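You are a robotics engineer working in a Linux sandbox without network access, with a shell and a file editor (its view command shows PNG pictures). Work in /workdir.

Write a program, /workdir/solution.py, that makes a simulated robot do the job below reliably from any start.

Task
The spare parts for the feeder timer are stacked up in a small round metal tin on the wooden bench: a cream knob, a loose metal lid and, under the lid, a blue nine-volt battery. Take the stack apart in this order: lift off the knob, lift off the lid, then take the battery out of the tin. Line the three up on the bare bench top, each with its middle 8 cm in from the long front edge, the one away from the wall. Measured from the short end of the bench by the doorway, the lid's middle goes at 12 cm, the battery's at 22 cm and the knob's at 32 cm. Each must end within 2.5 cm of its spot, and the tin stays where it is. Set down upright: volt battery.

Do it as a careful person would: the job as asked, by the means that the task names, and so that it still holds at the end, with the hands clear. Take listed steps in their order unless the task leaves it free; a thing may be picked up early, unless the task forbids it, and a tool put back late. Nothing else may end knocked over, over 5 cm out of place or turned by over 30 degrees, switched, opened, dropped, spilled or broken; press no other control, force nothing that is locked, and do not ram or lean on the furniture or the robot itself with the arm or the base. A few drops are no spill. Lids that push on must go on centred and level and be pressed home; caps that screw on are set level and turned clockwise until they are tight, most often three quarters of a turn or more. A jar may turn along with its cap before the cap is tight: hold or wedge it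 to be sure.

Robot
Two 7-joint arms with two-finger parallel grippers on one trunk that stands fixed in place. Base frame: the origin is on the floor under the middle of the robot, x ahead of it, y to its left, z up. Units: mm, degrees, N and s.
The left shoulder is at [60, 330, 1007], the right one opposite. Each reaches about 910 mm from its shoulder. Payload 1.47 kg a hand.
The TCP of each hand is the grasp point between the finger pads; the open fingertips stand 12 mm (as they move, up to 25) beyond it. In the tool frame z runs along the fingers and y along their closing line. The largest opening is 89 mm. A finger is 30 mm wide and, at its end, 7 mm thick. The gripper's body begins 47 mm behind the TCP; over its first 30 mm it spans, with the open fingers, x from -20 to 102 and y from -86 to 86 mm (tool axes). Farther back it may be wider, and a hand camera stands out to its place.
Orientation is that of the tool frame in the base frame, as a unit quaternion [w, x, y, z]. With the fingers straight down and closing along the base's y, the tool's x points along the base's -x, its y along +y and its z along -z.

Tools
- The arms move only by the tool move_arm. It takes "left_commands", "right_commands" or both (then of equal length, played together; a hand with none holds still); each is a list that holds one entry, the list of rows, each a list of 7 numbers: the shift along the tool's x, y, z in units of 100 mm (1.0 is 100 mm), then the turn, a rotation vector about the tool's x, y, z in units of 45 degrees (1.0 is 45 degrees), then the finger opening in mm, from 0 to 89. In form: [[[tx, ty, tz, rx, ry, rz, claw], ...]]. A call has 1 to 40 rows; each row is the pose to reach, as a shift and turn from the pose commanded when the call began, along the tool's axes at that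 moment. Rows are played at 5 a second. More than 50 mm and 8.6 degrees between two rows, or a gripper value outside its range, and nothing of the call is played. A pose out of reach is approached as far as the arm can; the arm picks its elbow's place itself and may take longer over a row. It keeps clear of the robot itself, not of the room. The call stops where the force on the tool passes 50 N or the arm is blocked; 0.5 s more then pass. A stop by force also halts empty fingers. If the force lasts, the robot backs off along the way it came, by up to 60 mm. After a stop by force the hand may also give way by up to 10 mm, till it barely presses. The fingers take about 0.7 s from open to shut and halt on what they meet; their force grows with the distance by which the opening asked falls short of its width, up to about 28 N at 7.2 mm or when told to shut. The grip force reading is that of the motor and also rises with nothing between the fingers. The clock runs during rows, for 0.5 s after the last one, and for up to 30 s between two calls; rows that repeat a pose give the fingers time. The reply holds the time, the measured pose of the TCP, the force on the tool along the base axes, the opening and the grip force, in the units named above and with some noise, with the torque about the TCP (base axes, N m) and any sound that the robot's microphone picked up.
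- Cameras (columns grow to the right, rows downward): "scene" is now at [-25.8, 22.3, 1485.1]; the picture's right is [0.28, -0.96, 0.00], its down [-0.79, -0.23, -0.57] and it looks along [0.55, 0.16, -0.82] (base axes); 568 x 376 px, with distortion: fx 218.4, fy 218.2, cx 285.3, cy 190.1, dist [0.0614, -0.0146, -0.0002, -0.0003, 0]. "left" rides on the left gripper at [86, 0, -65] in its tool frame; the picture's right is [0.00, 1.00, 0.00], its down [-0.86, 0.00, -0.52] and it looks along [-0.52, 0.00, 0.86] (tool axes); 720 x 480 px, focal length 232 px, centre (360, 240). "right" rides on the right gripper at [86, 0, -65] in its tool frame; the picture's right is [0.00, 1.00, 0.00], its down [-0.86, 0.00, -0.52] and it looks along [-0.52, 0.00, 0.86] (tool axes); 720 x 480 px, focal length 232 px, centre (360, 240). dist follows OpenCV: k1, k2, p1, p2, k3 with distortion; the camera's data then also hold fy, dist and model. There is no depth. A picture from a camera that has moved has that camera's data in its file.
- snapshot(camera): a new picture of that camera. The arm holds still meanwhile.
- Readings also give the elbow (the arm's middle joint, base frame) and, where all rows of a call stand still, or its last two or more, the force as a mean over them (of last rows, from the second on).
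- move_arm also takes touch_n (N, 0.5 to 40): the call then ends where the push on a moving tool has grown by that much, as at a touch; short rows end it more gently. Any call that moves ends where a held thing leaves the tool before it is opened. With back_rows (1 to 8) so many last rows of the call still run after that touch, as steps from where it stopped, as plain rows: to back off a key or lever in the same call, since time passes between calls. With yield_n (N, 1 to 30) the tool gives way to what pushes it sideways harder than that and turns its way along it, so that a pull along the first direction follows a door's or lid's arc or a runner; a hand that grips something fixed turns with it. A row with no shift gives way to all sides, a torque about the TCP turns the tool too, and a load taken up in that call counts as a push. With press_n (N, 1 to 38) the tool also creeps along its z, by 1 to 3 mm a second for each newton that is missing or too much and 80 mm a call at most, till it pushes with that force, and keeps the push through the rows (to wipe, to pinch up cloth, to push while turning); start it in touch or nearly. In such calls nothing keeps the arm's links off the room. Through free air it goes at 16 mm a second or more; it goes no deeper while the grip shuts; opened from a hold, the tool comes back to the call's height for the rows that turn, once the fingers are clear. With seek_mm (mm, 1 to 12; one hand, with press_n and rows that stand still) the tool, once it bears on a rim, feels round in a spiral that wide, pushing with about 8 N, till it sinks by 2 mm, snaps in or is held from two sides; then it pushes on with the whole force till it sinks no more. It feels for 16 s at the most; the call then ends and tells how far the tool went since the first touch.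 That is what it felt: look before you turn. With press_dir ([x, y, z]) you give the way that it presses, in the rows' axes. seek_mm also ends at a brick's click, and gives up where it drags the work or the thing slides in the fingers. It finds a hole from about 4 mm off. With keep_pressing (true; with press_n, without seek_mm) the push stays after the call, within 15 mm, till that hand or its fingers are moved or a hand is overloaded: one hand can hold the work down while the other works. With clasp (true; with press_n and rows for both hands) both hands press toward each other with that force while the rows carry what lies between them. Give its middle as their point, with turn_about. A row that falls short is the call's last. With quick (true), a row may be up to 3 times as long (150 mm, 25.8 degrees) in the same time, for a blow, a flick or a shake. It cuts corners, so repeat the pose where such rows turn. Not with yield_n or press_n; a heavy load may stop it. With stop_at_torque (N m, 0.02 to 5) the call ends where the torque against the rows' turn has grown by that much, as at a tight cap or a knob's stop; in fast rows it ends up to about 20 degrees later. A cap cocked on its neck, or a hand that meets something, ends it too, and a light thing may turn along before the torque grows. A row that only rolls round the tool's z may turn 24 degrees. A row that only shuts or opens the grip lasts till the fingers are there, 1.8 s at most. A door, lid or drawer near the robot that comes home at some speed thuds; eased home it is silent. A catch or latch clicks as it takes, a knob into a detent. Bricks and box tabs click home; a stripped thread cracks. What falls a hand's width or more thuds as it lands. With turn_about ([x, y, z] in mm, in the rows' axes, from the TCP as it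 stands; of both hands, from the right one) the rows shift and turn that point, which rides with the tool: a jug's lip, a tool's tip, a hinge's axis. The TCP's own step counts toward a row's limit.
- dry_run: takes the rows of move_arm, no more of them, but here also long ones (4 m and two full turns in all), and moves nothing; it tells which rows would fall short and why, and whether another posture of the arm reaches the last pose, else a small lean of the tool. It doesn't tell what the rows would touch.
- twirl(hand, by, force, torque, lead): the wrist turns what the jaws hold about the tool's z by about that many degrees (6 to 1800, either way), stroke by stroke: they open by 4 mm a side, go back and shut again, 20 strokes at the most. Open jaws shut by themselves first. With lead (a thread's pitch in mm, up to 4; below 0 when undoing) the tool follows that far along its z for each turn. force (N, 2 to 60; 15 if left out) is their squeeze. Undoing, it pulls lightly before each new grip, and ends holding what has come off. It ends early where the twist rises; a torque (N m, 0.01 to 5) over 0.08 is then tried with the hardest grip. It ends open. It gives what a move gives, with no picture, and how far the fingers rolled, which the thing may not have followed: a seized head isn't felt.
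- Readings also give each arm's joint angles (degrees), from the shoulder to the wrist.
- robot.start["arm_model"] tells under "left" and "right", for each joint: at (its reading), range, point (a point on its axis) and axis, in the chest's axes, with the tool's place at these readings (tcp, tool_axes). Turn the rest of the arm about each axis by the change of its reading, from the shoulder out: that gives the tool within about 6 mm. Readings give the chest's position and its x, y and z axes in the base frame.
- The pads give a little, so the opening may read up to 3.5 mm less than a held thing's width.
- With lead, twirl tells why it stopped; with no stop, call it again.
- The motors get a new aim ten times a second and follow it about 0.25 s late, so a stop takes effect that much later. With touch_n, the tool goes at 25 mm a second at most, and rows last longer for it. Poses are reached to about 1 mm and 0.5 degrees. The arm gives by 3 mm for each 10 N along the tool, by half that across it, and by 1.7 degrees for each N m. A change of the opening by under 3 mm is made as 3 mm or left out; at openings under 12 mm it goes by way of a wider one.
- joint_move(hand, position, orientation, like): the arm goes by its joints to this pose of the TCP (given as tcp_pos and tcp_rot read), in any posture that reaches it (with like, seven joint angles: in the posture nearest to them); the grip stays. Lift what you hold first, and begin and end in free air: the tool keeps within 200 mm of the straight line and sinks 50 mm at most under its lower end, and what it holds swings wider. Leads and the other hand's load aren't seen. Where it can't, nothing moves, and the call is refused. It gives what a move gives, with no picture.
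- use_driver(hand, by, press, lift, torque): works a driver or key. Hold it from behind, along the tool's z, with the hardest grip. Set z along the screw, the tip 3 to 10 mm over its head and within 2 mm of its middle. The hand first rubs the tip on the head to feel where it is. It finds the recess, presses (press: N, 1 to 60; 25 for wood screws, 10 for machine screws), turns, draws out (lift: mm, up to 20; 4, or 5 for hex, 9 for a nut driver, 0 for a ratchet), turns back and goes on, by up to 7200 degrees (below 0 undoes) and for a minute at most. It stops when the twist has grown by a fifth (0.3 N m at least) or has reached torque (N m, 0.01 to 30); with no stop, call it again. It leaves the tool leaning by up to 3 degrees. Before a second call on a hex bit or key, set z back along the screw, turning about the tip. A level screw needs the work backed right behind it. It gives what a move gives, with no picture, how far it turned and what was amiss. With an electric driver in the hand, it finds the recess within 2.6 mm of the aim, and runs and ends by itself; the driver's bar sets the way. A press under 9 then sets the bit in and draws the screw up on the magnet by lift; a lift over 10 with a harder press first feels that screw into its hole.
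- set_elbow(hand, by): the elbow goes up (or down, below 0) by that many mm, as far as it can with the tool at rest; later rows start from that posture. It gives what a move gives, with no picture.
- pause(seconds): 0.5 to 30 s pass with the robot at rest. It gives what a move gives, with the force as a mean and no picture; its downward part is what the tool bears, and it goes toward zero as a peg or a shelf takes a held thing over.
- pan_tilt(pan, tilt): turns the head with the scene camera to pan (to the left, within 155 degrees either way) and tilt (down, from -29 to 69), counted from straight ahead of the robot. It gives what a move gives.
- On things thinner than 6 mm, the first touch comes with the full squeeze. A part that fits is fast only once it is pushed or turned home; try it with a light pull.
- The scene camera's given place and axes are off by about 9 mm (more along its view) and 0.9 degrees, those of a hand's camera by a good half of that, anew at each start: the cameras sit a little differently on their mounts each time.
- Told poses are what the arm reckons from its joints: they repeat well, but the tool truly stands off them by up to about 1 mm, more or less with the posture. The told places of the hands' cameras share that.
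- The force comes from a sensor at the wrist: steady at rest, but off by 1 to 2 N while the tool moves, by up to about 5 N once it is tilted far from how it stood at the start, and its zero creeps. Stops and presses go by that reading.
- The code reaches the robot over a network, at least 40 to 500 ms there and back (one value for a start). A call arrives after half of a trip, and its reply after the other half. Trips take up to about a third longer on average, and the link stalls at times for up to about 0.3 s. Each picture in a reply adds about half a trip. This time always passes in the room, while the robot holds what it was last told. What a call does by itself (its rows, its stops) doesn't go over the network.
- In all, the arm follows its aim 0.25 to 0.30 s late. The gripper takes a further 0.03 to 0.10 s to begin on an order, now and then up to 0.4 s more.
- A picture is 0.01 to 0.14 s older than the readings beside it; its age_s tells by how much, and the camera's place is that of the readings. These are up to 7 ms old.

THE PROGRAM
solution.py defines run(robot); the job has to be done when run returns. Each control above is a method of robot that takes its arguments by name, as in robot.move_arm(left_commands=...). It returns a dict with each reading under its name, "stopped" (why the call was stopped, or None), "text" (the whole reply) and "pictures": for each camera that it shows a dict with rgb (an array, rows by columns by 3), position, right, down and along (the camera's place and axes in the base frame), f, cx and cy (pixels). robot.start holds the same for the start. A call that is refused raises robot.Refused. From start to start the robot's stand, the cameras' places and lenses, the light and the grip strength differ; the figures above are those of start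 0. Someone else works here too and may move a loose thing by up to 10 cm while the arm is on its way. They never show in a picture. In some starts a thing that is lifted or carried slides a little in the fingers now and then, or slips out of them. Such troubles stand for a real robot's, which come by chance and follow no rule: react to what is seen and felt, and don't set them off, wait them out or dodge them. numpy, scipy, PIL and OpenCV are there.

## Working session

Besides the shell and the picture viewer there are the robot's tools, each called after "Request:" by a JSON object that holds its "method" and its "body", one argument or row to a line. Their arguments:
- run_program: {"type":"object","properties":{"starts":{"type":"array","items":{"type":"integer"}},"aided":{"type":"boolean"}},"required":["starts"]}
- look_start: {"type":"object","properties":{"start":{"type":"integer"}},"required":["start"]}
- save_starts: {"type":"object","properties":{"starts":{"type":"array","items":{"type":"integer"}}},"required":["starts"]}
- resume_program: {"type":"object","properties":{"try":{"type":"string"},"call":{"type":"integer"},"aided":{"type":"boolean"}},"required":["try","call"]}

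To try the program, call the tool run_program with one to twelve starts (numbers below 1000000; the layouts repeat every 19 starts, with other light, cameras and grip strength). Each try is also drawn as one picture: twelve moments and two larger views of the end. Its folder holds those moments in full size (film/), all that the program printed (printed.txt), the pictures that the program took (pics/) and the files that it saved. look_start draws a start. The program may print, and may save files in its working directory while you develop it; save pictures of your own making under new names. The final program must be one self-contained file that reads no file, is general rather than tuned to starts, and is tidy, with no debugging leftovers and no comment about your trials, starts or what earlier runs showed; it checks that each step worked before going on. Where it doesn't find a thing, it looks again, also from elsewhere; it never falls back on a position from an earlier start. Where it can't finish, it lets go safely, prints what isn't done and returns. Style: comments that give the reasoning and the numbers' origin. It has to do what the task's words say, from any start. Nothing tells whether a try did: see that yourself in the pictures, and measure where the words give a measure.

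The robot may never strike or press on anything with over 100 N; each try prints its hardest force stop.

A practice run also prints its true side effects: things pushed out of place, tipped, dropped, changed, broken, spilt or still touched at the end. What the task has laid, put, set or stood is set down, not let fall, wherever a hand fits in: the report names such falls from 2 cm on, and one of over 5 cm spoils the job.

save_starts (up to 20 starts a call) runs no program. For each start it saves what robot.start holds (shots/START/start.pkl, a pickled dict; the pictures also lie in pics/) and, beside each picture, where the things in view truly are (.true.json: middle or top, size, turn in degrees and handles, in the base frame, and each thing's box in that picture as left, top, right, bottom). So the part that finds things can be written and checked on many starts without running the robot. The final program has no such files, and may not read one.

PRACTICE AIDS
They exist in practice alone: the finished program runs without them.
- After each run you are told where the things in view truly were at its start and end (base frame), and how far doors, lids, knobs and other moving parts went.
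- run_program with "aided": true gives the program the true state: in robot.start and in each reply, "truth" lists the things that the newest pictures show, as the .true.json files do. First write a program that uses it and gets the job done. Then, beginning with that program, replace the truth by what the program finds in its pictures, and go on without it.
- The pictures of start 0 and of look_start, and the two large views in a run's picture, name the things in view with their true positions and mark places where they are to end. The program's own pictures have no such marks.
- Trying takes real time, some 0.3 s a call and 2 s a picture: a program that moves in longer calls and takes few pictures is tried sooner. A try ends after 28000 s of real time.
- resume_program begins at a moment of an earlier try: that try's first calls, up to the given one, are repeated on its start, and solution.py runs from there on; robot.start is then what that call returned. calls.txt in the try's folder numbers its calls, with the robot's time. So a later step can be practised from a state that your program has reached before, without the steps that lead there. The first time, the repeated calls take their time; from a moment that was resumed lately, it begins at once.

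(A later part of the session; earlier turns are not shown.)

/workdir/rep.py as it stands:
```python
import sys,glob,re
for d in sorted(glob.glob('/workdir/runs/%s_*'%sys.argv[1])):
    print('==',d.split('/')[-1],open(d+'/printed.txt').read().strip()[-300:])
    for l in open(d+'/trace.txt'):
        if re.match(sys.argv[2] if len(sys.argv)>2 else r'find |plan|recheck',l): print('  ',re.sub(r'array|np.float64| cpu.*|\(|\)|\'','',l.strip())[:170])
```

```bash
cd /workdir
python rep.py 008 'find (bat|knob)|plan|recheck' | cut -c1-150; for s in 29 30; do grep -B3 -A1 "left the tool" runs/008_start$s/trace.txt | cut -c1-130; done
```

```text
== 008_start27 K L B
   find knob [659.2  22.8 939.9] tilt 0 score 0.88 err [1.2 1.8 0.9] true tilt 0
   plan cost 23, [659.2,  22.8, 958.7], [255.,   0.,   0.], mid, [-0. ,  0. , 18.8], to, [641.3, 169.7, 906.2], [255.,   0.,   0.]
   recheck [0.3 0.9 0. ] score 0.58
   find knob [642.  170.7 888.2] tilt 0 score 0.95 err [1.  1.7 1.2] true tilt 0
   plan cost 33, [658.7,  23.3, 939.7], [255.,   0.,   0.], mid, [ 0. ,  0. , 14.6], to, [499.9,  28.3, 901. ], [255.,   0.,   0.]
   recheck [0.1 0.5 0. ] score 0.83
   find battery [657.7  23.6 907.7] tilt 0 score 0.55 err [-0.3  2.6  1.7] true tilt 0
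   plan cost 9, [657.7,  23.6, 928.7], [227.3,   0. ,   0. ], mid, [ 0., -0., 21.], to, [570.6,  99. , 923.4], [225.,   0.,   0.]
   recheck [1.8 0.7 0. ] score 0.83
   find battery [570.   98.6 901.4] tilt 0 score 0.60 err [ 0.   1.6 -0.6] true tilt 0
   find knob [641.8 170.3 889. ] tilt 0 score 0.91 err [0.8 1.3 2. ] true tilt 0
   find battery [570.   98.6 901.4] tilt 0 score 0.60 err [ 0.   1.6 -0.6] true tilt 0
== 008_start28 K L B
   find knob [551.8 -14.3 939.3] tilt 0 score 0.87 err [-0.2 -0.3  0.3] true tilt 0
   plan cost 23, [551.8, -14.3, 958.2], [255.,   0.,   0.], mid, [-0. ,  0. , 18.8], to, [532.6, 136. , 906.7], [255.,   0.,   0.]
   recheck [0.8 0.6 0. ] score 0.63
   find knob [532.7 135.3 887.1] tilt 0 score 0.87 err [-0.3  0.3  0.1] true tilt 0
   plan cost 33, [550.7, -14.2, 938.9], [255.,   0.,   0.], mid, [ 0. ,  0. , 14.6], to, [391.8,  -6.1, 901.5], [255.,   0.,   0.]
   recheck [-0.2 -0.7  0. ] score 0.83
   find battery [550.  -13.6 906.9] tilt 0 score 0.63 err [-1.   1.4  0.9] true tilt 0
   plan cost 29, [550. , -13.6, 937.9], [231.2,   0. ,   0. ], mid, [ 0.,  0., 31.], to, [462.2,  64.9, 933.9], [225.,   0.,   0.]
   recheck [ 0.3 -1.   0. ] score 0.77
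   find battery [461.6  64.2 901.9] tilt 0 score 0.67 err [-0.4  0.2 -0.1] true tilt 0
   find knob [533.4 136.7 886.9] tilt 0 score 0.77 err [ 0.4  1.7 -0.1] true tilt 0
   find battery [461.6  64.2 901.9] tilt 0 score 0.67 err [-0.4  0.2 -0.1] true tilt 0
== 008_start29 K L B slipout@80 lost B
   find knob [587.   21.2 940. ] tilt 0 score 0.86 err [0.  0.2 1. ] true tilt 0
   plan cost 28, [587. ,  21.2, 958.8], [255.,   0.,   0.], mid, [-0. ,  0. , 18.8], to, [566.4, 170.1, 906.5], [255.,   0.,   0.]
   recheck [-1.2  1.2  0. ] score 0.51
   find knob [566.8 170.9 889.8] tilt 0 score 0.96 err [-0.2 -0.1  2.8] true tilt 0
   plan cost 33, [586.6,  21.3, 939.9], [255.,   0.,   0.], mid, [ 0. ,  0. , 14.6], to, [425.6,  28. , 901.3], [255.,   0.,   0.]
   recheck [0.1 0.1 0. ] score 0.84
   find battery [586.4  22.3 908.7] tilt 0 score 0.48 err [-0.6  1.3  2.7] true tilt 0
   plan cost 9, [586.4,  22.3, 929.7], [228.9,   0. ,   0. ], mid, [ 0., -0., 21.], to, [496. ,  99. , 923.7], [225.,   0.,   0.]
   recheck [1.6 0.1 0. ] score 0.80
   find battery [587.8  33.6 906.1] tilt 0 score 0.47 err [-0.2 -0.4  0.1] true tilt 0
   plan cost 37, [587.8,  33.6, 941.1], [41.8,  0. , -0. ], mid, [ 0.,  0., 35.], to, [496. ,  99. , 937.7], [45.,  0.,  0.]
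   recheck [1.  1.6 0. ] score 0.27
   find battery [495.4  98.8 901.7] tilt 0 score 0.56 err [-0.6 -0.2 -0.3] true tilt 0
   find knob [566.1 171.  890.3] tilt 0 score 0.85 err [-0.9  0.   3.3] true tilt 0
   find battery [495.4  98.8 901.7] tilt 0 score 0.56 err [-0.6 -0.2 -0.3] true tilt 0
== 008_start30 K L B slipout@81 lost B slipout@96 lost B
   find knob [622.4 -13.9 938.6] tilt 0 score 0.85 err [ 0.4  0.1 -0.4] true tilt 0
   plan cost 23, [622.4, -13.9, 957.5], [255.,   0.,   0.], mid, [-0. ,  0. , 18.8], to, [605.3, 133.6, 906.6], [255.,   0.,   0.]
   recheck [1.2 0.3 0. ] score 0.50
   find knob [605.8 134.  887.9] tilt 0 score 0.92 err [-0.2  0.   0.9] true tilt 0
   plan cost 33, [622. , -13.2, 938.8], [255.,   0.,   0.], mid, [ 0. ,  0. , 14.6], to, [463.9,  -7.8, 901.4], [255.,   0.,   0.]
   recheck [-0.2  0.1  0. ] score 0.78
   find battery [621.4 -13.2 906.9] tilt 0 score 0.45 err [-0.6  0.8  0.9] true tilt 0
   plan cost 9, [621.4, -13.2, 927.9], [231.3,   0. ,   0. ], mid, [ 0.,  0., 21.], to, [534.6,  62.9, 923.8], [225.,   0.,   0.]
   recheck [ 1.3 -0.   0. ] score 0.73
   find battery [620.2 -15.  906.4] tilt 0 score 0.50 err [0.2 1.  0.4] true tilt 0
   plan cost 29, [620.2, -15. , 937.4], [67.2,  0. ,  0. ], mid, [ 0.,  0., 31.], to, [534.6,  62.9, 933.8], [75.,  0.,  0.]
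   recheck [0.4 1.5 0. ] score 0.11
   find battery [616.9 -20.8 906.5] tilt 0 score 0.46 err [-0.1  1.2  0.5] true tilt 0
   plan cost 29, [616.9, -20.8, 937.5], [248.3,   0. ,   0. ], mid, [ 0.,  0., 31.], to, [534.6,  62.9, 933.8], [255.,   0.,   0.]
   recheck [0.3 1.4 0. ] score 0.74
   find battery [533.6  62.2 901.8] tilt 0 score 0.47 err [-1.4  0.2 -0.2] true tilt 0
   find knob [605.6 133.8 888.4] tilt 0 score 0.82 err [-0.4 -0.2  1.4] true tilt 0
   find battery [533.6  62.2 901.8] tilt 0 score 0.47 err [-1.4  0.2 -0.2] true tilt 0
== 008_start31 K L B
   find knob [658.1  21.1 941.2] tilt 0 score 0.85 err [0.1 0.1 2.2] true tilt 0
   plan cost 23, [658.1,  21.1, 960. ], [255.,   0.,   0.], mid, [-0. ,  0. , 18.8], to, [632.9, 169.7, 906.7], [255.,   0.,   0.]
   recheck [-2.   2.1  0. ] score 0.49
   find knob [632.9 170.1 891.4] tilt 0 score 0.80 err [-0.1  0.1  4.4] true tilt 0
   plan cost 33, [657.3,  21.4, 941.1], [255.,   0.,   0.], mid, [ 0. ,  0. , 14.6], to, [491.4,  28.3, 901.5], [255.,   0.,   0.]
   recheck [-0.2  0.1  0. ] score 0.77
   find battery [656.8  21.9 910. ] tilt 0 score 0.45 err [-1.2  0.9  4. ] true tilt 0
   plan cost 9, [656.8,  21.9, 931. ], [231.4,   0. ,   0. ], mid, [ 0.,  0., 21.], to, [562.1,  99. , 923.9], [225.,   0.,   0.]
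   recheck [1.3 0.2 0. ] score 0.73
   find battery [563.2 100.7 902.6] tilt 0 score 0.42 err [-0.8 -0.3  0.6] true tilt 0
   find knob [633.  170.  891.6] tilt 0 score 0.78 err [-0.   0.   4.6] true tilt 0
   find battery [562.5 101.5 903.2] tilt 0 score 0.45 err [-1.5  0.5  1.2] true tilt 0
  78 mv 9 3 [585.9, 22.0, 930.0] [228.9   0.    0. ] w 24.5 0.0 Fz 0.0 t 132.0 []
  79 mv 3  [585.8, 22.2, 929.9] [228.9   0.    0. ] w 17.2 27.8 Fz -0.1 t 133.4 []
take True cpu 0.1
  80 mv 5  [586.6, 22.0, 973.1] [228.9   0.    0. ] w 0.0 22.3 Fz -0.3 t 135.2 ['stopped in row 5 (left hand): the held thing left
carry False cpu 0.0
  79 mv 3  [621.5, -13.0, 927.8] [231.4  -0.3   0. ] w 16.8 21.3 Fz 0.0 t 143.4 []
take True cpu 0.1
  80 mv 5  [621.2, -13.2, 971.0] [231.4  -0.1  -0. ] w 16.8 21.0 Fz -0.6 t 145.1 []
  81 mv 9  [613.4, -6.8, 971.1] [230.7  -0.3   0. ] w 0.0 17.4 Fz -0.1 t 146.1 ['stopped in row 1 (left hand): the held thing left
carry False cpu 0.0
--
  94 mv 7 3 [619.6, -15.1, 936.9] [67.4 -0.1  0.1] w 24.9 0.1 Fz -0.3 t 166.4 []
  95 mv 3  [620.6, -14.7, 937.2] [67.4 -0.1  0.1] w 17.1 21.0 Fz -0.2 t 167.9 []
take True cpu 0.1
  96 mv 5  [619.6, -15.3, 980.5] [67.4 -0.2  0.1] w 0.0 17.5 Fz -0.3 t 169.5 ['stopped in row 5 (left hand): the held thing left t
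carry False cpu 0.0
```

```bash
cd /workdir && ls && wc -l src/*.py && cat src/p1_head.py src/p2_gripper.py src/p3_view.py src/p4_bench.py
```

```text
aided1.py
build.py
built.py
cal_test.py
collect.py
data.py
dev_tail.py
fing_test.py
mont.py
pics
rep.py
runs
shots
solution.py
src
start0
summ.py
t_fit.py
t_search.py
v
   57 src/p1_head.py
   39 src/p2_gripper.py
  101 src/p3_view.py
  101 src/p4_bench.py
  261 src/p5_parts.py
   95 src/p6_arm.py
  158 src/p7_plan.py
  267 src/p8_job.py
 1079 total
"""Take the stack in the tin apart and line its three parts up on the bench.

The left arm does the work and its hand camera does the looking. The program
finds the bench's corner, then for knob, lid and battery in turn fits a model of
the part to pictures from several sides, picks it up, sets it down by touch and
looks again. A part that is not upright on its spot is simply picked up anew from
wherever it is seen, which covers slips, drops and things moved by someone else.

Lengths are in mm, angles in degrees, forces in N, all in the robot's base frame.
"""
import itertools
from dataclasses import dataclass
from functools import cached_property

import cv2
import numpy as np
from scipy.optimize import least_squares
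from scipy.spatial.transform import Rotation

UP = np.array([0.0, 0.0, 1.0])


class GiveUp(Exception):
    """The job cannot go on; the message says why."""


def unit(vectors):
    return vectors / (np.linalg.norm(vectors, axis=-1, keepdims=True) + 1e-9)


def ramp(values, low, high):
    """0 below low, 1 above high, straight in between."""
    return np.clip((values - low) / (high - low), 0, 1)


def turn(axes, angles):
    """Rotation matrices from Euler angles (capital axes ride with the body)."""
    return Rotation.from_euler(axes, angles, degrees=True).as_matrix()


def heading(yaw):
    return turn("Z", yaw)[:, 0]


def hand_axes(yaw, pitch=0, roll=0):
    """Tool axes with the fingers down and the camera looking toward yaw.

    pitch leans the hand about its closing line, the camera's side up; roll tips that line.
    """
    return turn("ZXY", [yaw, roll, 180 + pitch])


def lattice(*axes):
    """All combinations of the given coordinates, as an array of points."""
    return np.stack(np.meshgrid(*axes, indexing="ij"), -1).astype(float)


# ---------------------------------------------------------------- the gripper

PALM = ((-20, -86, -52), (30, 86, -47))  # the part of the body that the hand camera can see


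def tip_reach(opening):
    """How far the fingertips stand beyond the TCP.

    The fingers swing on links: 12 mm when open and 25 when shut by the robot's
    description, with the values between measured on the gripper.
    """
    return float(np.interp(opening, [17, 36, 50, 66, 78, 89], [25, 24.4, 22.9, 19.6, 16.2, 12.3]))


def finger_boxes(opening):
    """(low corner, high corner) in tool axes of each finger's plate, carrier and links.

    The plate is the described 30 by 7 mm; the rest is measured in the hand
    camera's picture and rounded up.
    """
    half, tip = opening / 2, tip_reach(opening)
    sections = [(15, 7, tip - 20, tip), (17, 15, tip - 45, tip - 20), (20, 45, -47, tip - 42)]
    return [((-wide, side * half, back), (wide, side * (half + thick), front))
            for side in (-1, 1) for wide, thick, back, front in sections]


def hand_points(opening, width):
    """Points all through the hand, in tool axes, as it closes from opening to width."""
    body = ((-20, -86, -80), (102, 86, -47))  # as described
    boxes = finger_boxes(opening) + finger_boxes(width) + [body]
    points = []
    for (low, high), spacing in zip(boxes, [4, 7, 14] * 4 + [18]):
        counts = np.abs(np.subtract(high, low)) // spacing + 2
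        points.append(lattice(*map(np.linspace, low, high, counts.astype(int))).reshape(-1, 3))
    # The wrist, which matters when the hand leans far over: 110 mm thick is on the safe side.
    points += [[55 * heading(yaw) - back * UP for yaw in range(0, 360, 30)] for back in range(80, 300, 50)]
    return np.vstack(points)


# ----------------------------------------------------------------- the camera

def sample(image, pixels):
    """The image at fractional pixels (rows of them); NaN outside the picture."""
    return cv2.remap(image, pixels.astype(np.float32), None, cv2.INTER_LINEAR,
                     borderValue=(np.nan,) * 4)


class View:
    """A picture of the hand camera, with the hand's pose and opening at that time."""

    def __init__(self, picture, tcp, tool, opening):
        self.tcp, self.tool, self.opening = tcp, tool, opening
        self.position = np.array(picture["position"], float)
        axes = np.array([picture["right"], picture["down"], picture["along"]]).T
        self.axes = Rotation.from_matrix(axes).as_matrix()
        self.focal = picture["f"]
        # The given centre counts from the picture's edge, OpenCV from the first pixel's middle.
        self.centre = np.array([picture["cx"], picture["cy"]]) - 0.5

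        # Logarithms make colour ratios independent of light and shade; the added
        # 6 grey levels keep the grain in dark places from counting as colour.
        rgb = cv2.GaussianBlur(picture["rgb"].astype(np.float32), (0, 0), 0.7)
        red, green, blue = np.log(rgb + 6).transpose(2, 0, 1)
        self.light = green
        self.colour = np.dstack([green, blue - red, 2 * green - red - blue])  # light, blueness, greenness

    def project(self, points):
        local = (points - self.position) @ self.axes
        return local[..., :2] / np.maximum(local[..., 2:], 1) * self.focal + self.centre

    def project_tool(self, points):
        return self.project(self.tcp + points @ self.tool.T)

    def correct(self, mount_error):
        """Put the camera where it truly is and blank out the gripper, so that it
        counts neither for nor against anything."""
        self.position = self.position + self.tool @ mount_error
        mask = np.zeros(self.light.shape, np.uint8)
        for low, high in finger_boxes(self.opening) + [PALM]:
            corners = self.project_tool(lattice(*zip(low, high)).reshape(-1, 3))
            cv2.fillConvexPoly(mask, cv2.convexHull(corners.astype(np.int32)), 1)
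        self.colour[cv2.dilate(mask, np.ones((9, 9), np.uint8)) > 0] = np.nan


def finger_outline(opening):
    """Points on the fingers' outline as the hand camera sees it, the outline's way
    there and the way off the finger, in tool axes (measured on the gripper)."""
    half, end = opening / 2 + 0.12, tip_reach(opening) - 3.37
    edges = [((16.35, half + 6.75, end - 17), (16.35, half + 6.75, end - 2), 10, (0, 1, 0)),  # back
             ((16.35, half + 3.3, end), (16.35, half + 5.75, end), 4, (0, 0, 1)),  # tip
             ((9, half, end + 1.21), (-9, half, end + 1.21), 10, (0, -1, 0)),  # pad's end
             ((-14.1, half, end - 7), (-14.1, half, end - 27), 10, (0, -1, 0))]  # pad's far side
    points = np.vstack([np.linspace(a, b, n) for a, b, n, _ in edges])
    along = np.vstack([np.tile(unit(np.subtract(b, a)), (n, 1)) for a, b, n, _ in edges])
    outward = np.vstack([np.tile(out, (n, 1)) for _, _, n, out in edges])
    return [np.vstack([a, a * [1, -1, 1]]) for a in (points, along, outward)]


def measure_mount(views):
    """How far the camera sits off its told place, in tool axes.

    It is off by 5 mm or so, but the black fingers show in its pictures and their
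    place is known, so lining up their outline ties the camera to the TCP to about
    1 mm. The mount's small turn acts much like a shift at a hand's width from the
    lens, and is taken up in it.
    """
    outlines = []
    for view in views:
        points, along, outward = finger_outline(view.opening)
        pixels = view.project_tool(points)
        normals = unit(view.project_tool(points + 0.1 * along) - pixels)[:, ::-1] * [1, -1]
        side = np.sum((view.project_tool(points + 0.1 * outward) - pixels) * normals, 1)
        outlines.append((view, points, normals * np.sign(side)[:, None]))

    # Coarse: of the shifts up to three times that error, the one with the best dark-to-light step.
    shifts = lattice(*[np.arange(-15, 16)] * 3).reshape(-1, 3)
    contrast = 0
    for view, points, normals in outlines:
        pixels = view.project_tool(points - shifts[:, None])
        light = cv2.GaussianBlur(view.light, (0, 0), 1.3)
        contrast += np.mean(sample(light, pixels + 2 * normals) - sample(light, pixels - 2 * normals), 1)
    error = shifts[np.nanargmax(contrast)]

    def misfit(shift, edges):
        return np.concatenate([np.sum((view.project_tool(points - shift) - edge) * normals, 1)
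                               for (view, points, normals), edge in zip(outlines, edges)])

    # Fine: find each point's edge to a fraction of a pixel, and fit the shift to those.
    for reach in (4, 2):
        steps, edges = np.arange(-reach, reach + 0.01, 0.125), []
        for view, points, normals in outlines:
            pixels = view.project_tool(points - error)
            line = pixels[:, None] + normals[:, None] * steps[:, None]
            grey, gap = np.exp(view.light), 0.75 * normals[:, None]
            rise = sample(grey, line + gap) - sample(grey, line - gap)
            edges.append(pixels + normals * steps[rise.argmax(1), None])
        error = least_squares(misfit, error, args=(edges,), loss="cauchy", f_scale=0.5).x
    return error


# ------------------------------------------------------------------ the bench

BROWN = -0.25  # blueness half way between the wood's (about -0.5) and a neutral grey's


def plan_of(view, image, points):
    """The picture redrawn on a lattice of points, which takes out the perspective."""
    return sample(image, view.project(points))


def mean_of_seen(stack):
    """Mean over the first axis that skips NaN; NaN where nothing was seen."""
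    seen = np.isfinite(stack).sum(0)
    return np.where(seen > 0, np.nansum(stack, 0) / np.maximum(seen, 1), np.nan)


def bench_height(views):
    """The level at which the wood's grain in all pictures falls together."""
    points = lattice(np.arange(150, 950, 4), np.arange(-450, 450, 4), [0])[:, :, 0]
    heights, agreement = np.arange(600, 1080, 4), []  # from a low table up to the hand
    for height in heights:
        grains = []
        for view in views:
            plan = plan_of(view, view.colour, points + height * UP)
            light = np.nan_to_num(plan[..., 0])
            grain = cv2.GaussianBlur(light, (0, 0), 0.7) - cv2.GaussianBlur(light, (0, 0), 2)
            brown = cv2.erode(np.uint8(plan[..., 1] < BROWN), np.ones((7, 7), np.uint8))
            grains.append(np.tanh(grain / 0.02) * brown)
        agreement.append(np.sum(np.sum(grains, 0) ** 2 - np.sum(np.square(grains), 0)))
    return float(heights[np.argmax(agreement)])


@dataclass
class Bench:
    corner: np.ndarray  # where the front edge meets the near short end, on the top
    along: np.ndarray  # the way along the front edge, away from that end
    inward: np.ndarray  # the way from the front edge to the wall
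    wood: np.ndarray = None  # the top's colour, against which all others are judged

    @property
    def height(self):
        return self.corner[2]

    def point(self, along, inward, up=0.0):
        return self.corner + along * self.along + inward * self.inward + up * UP

    def area(self, spacing, margin=0):
        """A lattice on the part of the top that the arm works on."""
        steps = lattice(np.arange(margin, 560, spacing), np.arange(margin, 420, spacing))
        return self.corner + steps @ np.array([self.along, self.inward])


def find_bench(views, height):
    """The corner and edges of the bench top, or None if the pictures do not show them."""
    spacing = 3
    points = lattice(np.arange(50, 1400, spacing), np.arange(-900, 900, spacing), [height])[:, :, 0]
    blueness = np.array([plan_of(view, view.colour, points)[..., 1] for view in views])
    if np.sum(blueness < BROWN) < 1000:
        return None
    # Floor and wall are about 0.45 bluer than the wood. The scale stops short of both,
    # so that only the steps between wood and something else are left.
    wood = np.median(blueness[blueness < BROWN])
    woods = 1 - ramp(blueness - wood, 0.1, 0.4)
    # Edges of the shelf below or of things on top fall elsewhere in each picture and
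    # fade in the mean; the top's own edges add up.
    slopes = np.array([np.dstack(np.gradient(cv2.GaussianBlur(w, (0, 0), 0.7))) for w in woods])
    slope = np.nan_to_num(mean_of_seen(slopes))
    steep = np.linalg.norm(slope, axis=2) > 0.02
    places, slope = points[steep][:, :2], slope[steep]

    def best_edge(yaws, robot_outside):
        """Of the lines with wood on the side toward yaw: (length seen, yaw, offset)."""
        found = []
        for yaw in yaws:
            normal = heading(yaw)[:2]
            bins = ((places @ normal + 1800) / spacing).astype(int)
            length = np.convolve(np.bincount(bins, slope @ normal, 1201), [1, 1, 1], "same") * spacing
            offsets = (np.arange(len(length)) + 0.5) * spacing - 1800
            length[robot_outside & (offsets < 0)] = 0
            found.append((length.max(), yaw, offsets[length.argmax()]))
        return max(found)

    # The edge along the wall has the robot on its wood side, so it cannot be taken.
    _, yaw, offset = best_edge(np.arange(-90, 90, 0.25), True)
    length, other_yaw, other_offset = best_edge([yaw - 90, yaw + 90], False)
    if length < 100:
        return None
    corner = offset * heading(yaw) + other_offset * heading(other_yaw) + height * UP

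    def wood_along(bench):
        """How much wood is seen in a strip just inside the supposed front edge."""
        local = (points - corner) @ np.array([bench.along, bench.inward]).T
        strip = (local[..., 0] > 0) & (local[..., 1] > 10) & (local[..., 1] < 100)
        return np.nansum(mean_of_seen(woods)[strip])

    # The front edge is the longer one. The short end that is in reach is the one by
    # the doorway; the other lies more than a metre further along.
    return max(Bench(corner, heading(yaw), heading(other_yaw)),
               Bench(corner, heading(other_yaw), heading(yaw)), key=wood_along)
```

```bash
cd /workdir && cat src/p5_parts.py src/p6_arm.py
```

```text
# ------------------------------------------------------------------ the parts

def circle(diameter, sides):
    """A polygon whose sides touch the circle at their middles."""
    radius = diameter / 2 / np.cos(np.pi / sides)
    return radius * np.array([heading(yaw)[:2] for yaw in np.arange(sides) * 360 / sides])


class Prism:
    """An upright prism around a part's z, as points on its edges and faces.

    Its outline runs counter-clockwise. One of more than four corners stands for a
    circle, whose sides meet without a crease.
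    """

    def __init__(self, outline, bottom, top, spacing=6):
        def spread(start, end):
            count = max(1, round(np.linalg.norm(end - start) / spacing))
            return start + np.outer(np.arange(count) + 0.5, end - start) / count, (end - start) / count

        self.bottom, self.top = bottom, top
        ring = np.c_[outline, np.zeros(len(outline))]
        sides = np.roll(ring, -1, 0) - ring
        outward = unit(np.cross(sides, UP))
        self.radius = float(ring[0] @ outward[0])
        self.corners = np.vstack([ring + bottom * UP, ring + top * UP])
        edges, faces = [], []
        for i, (corner, side, normal) in enumerate(zip(ring, sides, outward)):
            low, high, tall = corner + bottom * UP, corner + top * UP, top - bottom
            # Each edge has a face to its left and right, and the narrower one's width if they form a crease.
            for start, end, left, right, crease in (
                    (low, low + side, normal, -UP, tall), (high, high + side, UP, normal, tall),
                    (low, high, outward[i - 1], normal, self.radius * (len(ring) == 4))):
                points, step = spread(start, end)
                edges += [(point, step, left, right, crease) for point in points]
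            points, step = spread(low, low + side)
            for point in points:
                rungs, rise = spread(point, point + tall * UP)
                faces += [(rung, np.cross(step, rise)) for rung in rungs]
                # The ends are read near their rim: the middle may carry the knob or terminals.
                inset, area = point * [0.8, 0.8, 0], np.linalg.norm(step) * (corner @ normal) / 2
                faces += [(inset + top * UP, UP * area), (inset + bottom * UP, -UP * area)]
        self.edges, self.steps, self.lefts, self.rights, self.creases = (
            np.array(column, np.float32) for column in zip(*edges))
        self.faces, self.areas = (np.array(column, np.float32) for column in zip(*faces))

    def crossed(self, lens, points, margin):
        """Whether the sight lines to the points pass through this prism, taken as round,
        and whether they do so before they get there."""
        rays = points - lens
        ends = (np.array([self.bottom, self.top], np.float32)[:, None, None] - lens[..., 2]) / (rays[..., 2] + 1e-6)
        nearest = -np.sum(lens[..., :2] * rays[..., :2], -1) / (np.sum(rays[..., :2] ** 2, -1) + 1e-6)
        way = np.clip(nearest, ends.min(0), ends.max(0))
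        through = np.linalg.norm(lens[..., :2] + way[..., None] * rays[..., :2], axis=-1) < self.radius + margin
        return through, through & (way < 1)


@dataclass(eq=False)
class Part:
    name: str
    size: tuple  # along its own x, y and z, where z is up when it is upright
    prisms: list  # what shows in its own colour, around its middle
    blueness: tuple  # above the wood's: from where to where its colour fades in, and out again
    girth: float  # the length of its outline, roughly, from any side
    rests: tuple = ((0, 0),)  # (tilt, spin about its own z) in which it lies still on a flat top
    leans: tuple = ()  # the same, roughly, when it leans on something
    topples: float = 0  # tilted by less than this, it falls back upright
    studs: tuple = ()  # metal studs on its top
    spot: float = None  # where it belongs: this far from the short end of the bench
    hold: float = 0  # the point on its z that goes between the pads
    bites: tuple = ()  # how far the fingertips may go beyond that point, best first
    headroom: float = 0  # left under it when carried: about what it can slide and still be held

    def likeness(self, colour):
        """0 to 1 for each pixel: how well its colour (relative to the wood's) suits the part."""
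        rise, fall = self.blueness[:2], self.blueness[2:]
        return ramp(colour[..., 1], *rise) * (1 - ramp(colour[..., 1], *fall))

    @cached_property
    def hull(self):
        """Points on its surface. The first prism reaches down to the foot, seen or not."""
        base = self.prisms[0]
        foot = np.vstack([base.corners, base.edges, base.faces]) * [1, 1, 0] - self.size[2] / 2 * UP
        return np.vstack([np.unique(foot, axis=0)] + [np.vstack([p.corners, p.edges]) for p in self.prisms])

    def depth(self, axes):
        """How far its lowest point lies under its middle, for one or many orientations."""
        return np.max(-axes[..., 2, :] @ self.hull.T, -1)


# Sizes and colours are measured on the parts; the spots are the task's.
# The knob is a skirt with a stem on it, and is held by the skirt. On its side it lies
# on skirt and stem, tilted by 111 degrees.
KNOB = Part("knob", (22, 22, 15), [Prism(circle(22, 14), -7.5, -4), Prism(circle(12.4, 10), -3, 7.5)],
            blueness=(0.17, 0.29, 0.43, 0.53), girth=70, rests=((0, 0), (180, 0), (111, 0)),
            leans=((30, 0),), topples=50, spot=320, hold=-6, bites=(6, 3, 0), headroom=8)
# The sides of lid and tin mirror the wood: only the lid's top and the tin's mouth show as metal.
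LID = Part("lid", (66, 66, 13), [Prism(circle(65.5, 28), 6.4, 6.5)],
           blueness=(0.25, 0.5, 0.8, 1.1), girth=190, leans=((20, 0),), topples=75,
           spot=120, bites=(5, 2), headroom=12)
TIN = Part("tin", (60, 60, 30), [Prism(circle(60, 28), 14.9, 15)], blueness=(0.2, 0.5, 8, 9), girth=175)
# The battery topples at atan(17 / 45). It is held near the top, to keep the hand off the bench when it leans.
BATTERY = Part("battery", (26, 17, 45), [Prism([(13, 8.5), (-13, 8.5), (-13, -8.5), (13, -8.5)], -22.5, 22.5)],
               blueness=(0.9, 1.5, 8, 9), girth=120, rests=((0, 0), (180, 0), (90, 0), (90, 90)),
               leans=((45, 0), (45, 90)), topples=20, studs=((-6.4, 0, 24), (6.4, 0, 24)),
               spot=220, hold=12, bites=(16, 11, 6, 2), headroom=16)


# The battery leans only past its toppling point, and on the tin's rim by 28 degrees or more.
# Knob and lid can also lie with one edge on something low.
LEAST_LEAN = {BATTERY: 28, KNOB: 15, LID: 6, TIN: 0}


@dataclass
class Pose:
    middle: np.ndarray
    axes: np.ndarray
    score: float = 0.0

    @property
    def tilt(self):
        return float(np.degrees(np.arccos(np.clip(self.axes[2, 2], -1, 1))))


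def match(part, view, image, middles, axes, gap):
    """How well the part, in each of the given poses, explains a picture.

    It gains where its outline runs between its colour and another, and where any of
    its edges lies on a step in the picture; it loses where an edge finds no step or a
    face covers the wrong colour. gap is how far to both sides of an edge the picture
    is read. image holds the part's likeness, the light and the blueness.
    """
    to_camera = (axes.transpose(0, 2, 1) @ view.axes).astype(np.float32)
    middles = ((middles - view.position) @ view.axes).astype(np.float32)[:, None]
    lens = -middles @ to_camera.transpose(0, 2, 1)  # the camera, in the part's own axes
    distance = np.linalg.norm(lens, axis=2)

    def pixels(points):
        local = points @ to_camera + middles
        return local[..., :2] / np.maximum(local[..., 2:], 1) * view.focal + view.centre.astype(np.float32)

    def facing(points, normals):
        return (lens[:, 0] @ normals.T - np.sum(points * normals, 1)) / distance

    gain = wrong = area = 0
    for prism in part.prisms:
        left, right = facing(prism.edges, prism.lefts), facing(prism.edges, prism.rights)
        outline = np.sign(left) / 2 - np.sign(right) / 2
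        # A crease next to a face seen edge-on would count the outline a second time.
        shown = abs(outline) + ramp(np.minimum(left, right) * prism.creases, gap, 2 * gap)
        for other in part.prisms:
            if other is not prism:
                overlaps, hidden = other.crossed(lens, prism.edges, gap)
                outline, shown = outline * ~overlaps, shown * ~hidden
        # The normal of the plane through the lens and an edge is that edge's normal in the picture.
        across = (np.cross(prism.steps, prism.edges - lens) @ to_camera)[..., :2] / distance[..., None]
        length = np.linalg.norm(across, axis=2)
        reach = across * (gap * view.focal / (middles[..., 2] * length + 1e-6))[..., None]
        at = pixels(prism.edges)
        step = sample(image, at + reach) - sample(image, at - reach)
        # A step of 0.3 in log light or of 0.15 in blueness is a plain edge; grain and shading give 0.3 of that.
        sharp = np.tanh(abs(step[..., 1]) / 0.3 + abs(step[..., 2]) / 0.15) - 0.3
        gain += np.nansum(length * (0.6 * outline * step[..., 0] + 0.5 * shown * sharp), 1)

        shown = np.maximum(facing(prism.faces, prism.areas), 0)
        wrong += np.nansum(shown * (1 - sample(image, pixels(prism.faces))[..., 0]), 1)
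        area += shown.sum(1)
    score = gain / part.girth - 0.5 * wrong / area

    # A terminal is a grey dot, with the part's colour all round where its end is in view.
    # Nothing in the tin's reflections looks like that.
    for stud in part.studs:
        spots = np.float32(stud) + np.float32([(0, 0, 0)] + [(*xy, -1.5) for xy in circle(10.5, 6)])
        colour = sample(image, pixels(spots))
        grey = ramp(colour[:, 0, 2], 0.2, 0.4) * (1 - ramp(colour[:, 0, 2], 0.7, 1.1))
        toward = lens[:, 0, 2] / distance[:, 0]
        ringed = np.mean(colour[:, 1:, 0], 1)
        score += np.nan_to_num(grey * (0.03 * (toward > -0.4) + 0.2 * ramp(toward, 0.2, 0.7) * ringed))
    return score


def fit(part, views, bench, middles, axes, freedom, spread):
    """The pose that best explains the pictures, improved from the given ones by trial.

    freedom tells, for each starting pose, which of its shifts along and turns about
    the base's x, y and z may change; spread is how far off they may be.
    """
    images = []
    for view in views:
        colour = view.colour - bench.wood
        images.append(np.dstack([part.likeness(colour), colour[..., :2]]))
    random = np.random.default_rng(0)
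    # Many poses get a few wide trials, and ever fewer get ever more and finer ones.
    for size, kept in zip(np.geomspace(spread, 0.25, 36), [len(middles)] * 12 + [24] * 10 + [6] * 14):
        middles, axes, freedom = middles[:kept], axes[:kept], freedom[:kept]
        count, trials = len(middles), int(np.clip(600 / len(middles), 16, 60))
        change = random.normal(0, size / 2, (count, trials, 6)) * freedom[:, None]
        change[:, 0] = 0
        turns = Rotation.from_rotvec(change[..., 3:].reshape(-1, 3) * 2 / max(part.size)).as_matrix()
        middles = (middles[:, None] + change[..., :3]).reshape(-1, 3)
        axes = turns @ np.repeat(axes, trials, 0)
        # Nothing can lie in the bench top.
        middles[:, 2] = np.maximum(middles[:, 2], bench.height - 1 + part.depth(axes))
        scores = np.mean([match(part, view, image, middles, axes, 1 + size / 4)
                          for view, image in zip(views, images)], 0).reshape(count, trials)
        # A part rests flat unless the pictures clearly say otherwise, and it cannot stay
        # leaning by so little that it would fall back.
        slight = axes[:, 2, 2].reshape(count, trials) > np.cos(np.radians(LEAST_LEAN[part]))
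        scores -= freedom[:, 3:4] * (0.05 + slight)
        order = np.argsort(-scores.max(1))
        best = order * trials + scores.argmax(1)[order]
        middles, axes, freedom = middles[best], axes[best], freedom[order]
    return Pose(middles[0], axes[0], float(scores.max()))


def locate(part, views, bench, places, yaw_step):
    """The part's best pose near any of the places: resting on a side, or leaning on something."""
    stances = [(tilt, spin, 0) for tilt, spin in part.rests] + [(tilt, spin, 1) for tilt, spin in part.leans]
    starts = []
    for place, (tilt, spin, leaning) in itertools.product(places, stances):
        round_from_above = part is not BATTERY and tilt % 180 == 0
        for yaw in range(0, 360, yaw_step * (3 if round_from_above else 1)):
            starts.append((place, (yaw, tilt, spin), (1, 1, 1, leaning, leaning, 1)))
    middles, angles, freedom = map(np.array, zip(*starts))
    return fit(part, views, bench, middles, turn("ZYZ", angles), freedom, 10)


def sightings(part, views, bench, count):
    """The likeliest places of the part: blobs of its colour and size on which the pictures agree."""
    spacing = 3
    area = bench.area(spacing)
    images = [part.likeness(view.colour - bench.wood) for view in views]
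    radius, shown = min(part.size[:2]) / 2 / spacing, part.prisms[0]
    ups = np.arange(4, 66, 6)  # from the bench top to the top of the stack
    blobs = []
    for up in ups:
        plans = np.array([plan_of(view, image, area + up * UP) for view, image in zip(views, images)])
        agreed = np.fmin.reduce(plans) * (np.isfinite(plans).sum(0) > 1)
        agreed = np.nan_to_num(agreed).astype(np.float32)
        blobs.append(cv2.GaussianBlur(agreed, (0, 0), 0.6 * radius) - cv2.GaussianBlur(agreed, (0, 0), 1.3 * radius))
    blobs, places = np.array(blobs), []
    for _ in range(count):
        level, i, j = np.unravel_index(blobs.argmax(), blobs.shape)
        if blobs[level, i, j] < 0.05:
            break
        places.append(area[i, j] + (ups[level] - (shown.bottom + shown.top) / 2) * UP)
        blobs[:, np.linalg.norm(area - area[i, j], axis=2) < 25] = 0
    return places


def search(part, views, bench):
    """The part's pose anywhere in the pictures, or None if nothing there looks like it."""
    places = sightings(part, views, bench, 12)
    if not places:
        return None
    rough = locate(part, views, bench, places, 120)
    pose = max(rough, locate(part, views, bench, [rough.middle], 30), key=lambda pose: pose.score)
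    # The parts score 0.5 to 0.9 and clutter under 0.2, but lid and tin get up to 0.4 for each other.
    return pose if pose.score > (0.44 if part in (LID, TIN) else 0.28) else None


# -------------------------------------------------------------------- the arm

def hand_angles(axes):
    """(yaw, pitch, roll) for hand_axes. The wrist turns through 350 degrees, with its
    gap near a yaw of -20, so counting yaw from there keeps every turn within its range."""
    yaw, roll, pitch = Rotation.from_matrix(axes).as_euler("ZXY", degrees=True)
    return np.array([(yaw + 20) % 360 - 20, pitch % 360 - 180, roll])


def between(start, end, step):
    """Poses (TCP, axes) after start up to end, at most step mm and 8 degrees apart."""
    first, last = hand_angles(start[1]), hand_angles(end[1])
    count = int(max(np.linalg.norm(end[0] - start[0]) / step, np.linalg.norm(last - first) / 7.5)) + 1
    return [(start[0] + (end[0] - start[0]) * k / count, hand_axes(*(first + (last - first) * k / count)))
            for k in range(1, count + 1)]


class Arm:
    """Moves one hand through poses (TCP, axes) in the base frame."""

    def __init__(self, robot, side):
        self.robot, self.side = robot, side
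        self.reading = robot.start
        self.aim = self.measured  # rows count from the commanded pose, which is kept here
        self.opening = min(self.width, 89.0)

    @property
    def measured(self):
        turned = Rotation.from_quat(np.roll(self.reading[self.side + "_tcp_rot"], -1))
        return np.array(self.reading[self.side + "_tcp_pos"], float), turned.as_matrix()

    @property
    def width(self):
        return float(self.reading[self.side + "_width"])

    def commands(self, poses):
        tcp, axes = self.aim
        rows, spin = [], np.zeros(3)
        for target, target_axes in poses:
            short = Rotation.from_matrix(axes.T @ target_axes).as_rotvec(degrees=True)
            # Past half a turn, the long way round is the one that continues the rows before.
            spin = min(short, short - 360 * unit(short), key=lambda way: np.linalg.norm(way - spin))
            rows.append(np.r_[(target - tcp) @ axes / 100, spin / 45, self.opening].tolist())
        return {self.side + "_commands": [rows]}

    def reaches(self, poses):
        return "fall short" not in self.robot.dry_run(**self.commands(poses))["text"]

    def play(self, poses, **options):
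        """Run one row for each pose. True if nothing stopped the hand on the way."""
        for first in range(0, len(poses), 20):  # 20 rows stay under half a turn
            batch = poses[first:first + 20]
            self.reading = self.robot.move_arm(**self.commands(batch), **options)
            tcp, axes = self.measured
            if self.reading["stopped"] or "out of reach" in self.reading["text"]:
                self.aim = (tcp, axes)  # the robot, too, commands the pose it got to
            else:
                # Lean a little toward the reading, so that small errors cannot add up.
                blend = Rotation.from_matrix([batch[-1][1], axes]).mean([0.7, 0.3])
                self.aim = (0.7 * batch[-1][0] + 0.3 * tcp, blend.as_matrix())
            if self.reading["stopped"]:
                return False
        return True

    def move(self, *waypoints, step=40, **options):
        poses = [self.aim]
        for waypoint in waypoints:
            poses += between(poses[-1], waypoint, step)
        return self.play(poses[1:], **options)

    def shift(self, up, **options):
        return self.move((self.aim[0] + up * UP, self.aim[1]), **options)

    def grip(self, opening):
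        self.opening = float(opening)
        self.play([self.aim] * 3)

    def feel_down(self, pose, step=2):
        """Creep to a pose until the hand, or what it holds, touches. True if it did.

        The force reading is off by up to 2 N on the move, so a touch counts only
        when a second try ends at the same height.
        """
        height = None
        while not self.move(pose, step=step, touch_n=2):
            if height is not None and height - self.aim[0][2] < 0.8:
                return True
            height = self.aim[0][2]
        return False

    def look(self):
        picture = self.robot.snapshot(camera=self.side)["pictures"][self.side]
        return View(picture, *self.measured, self.width)
```

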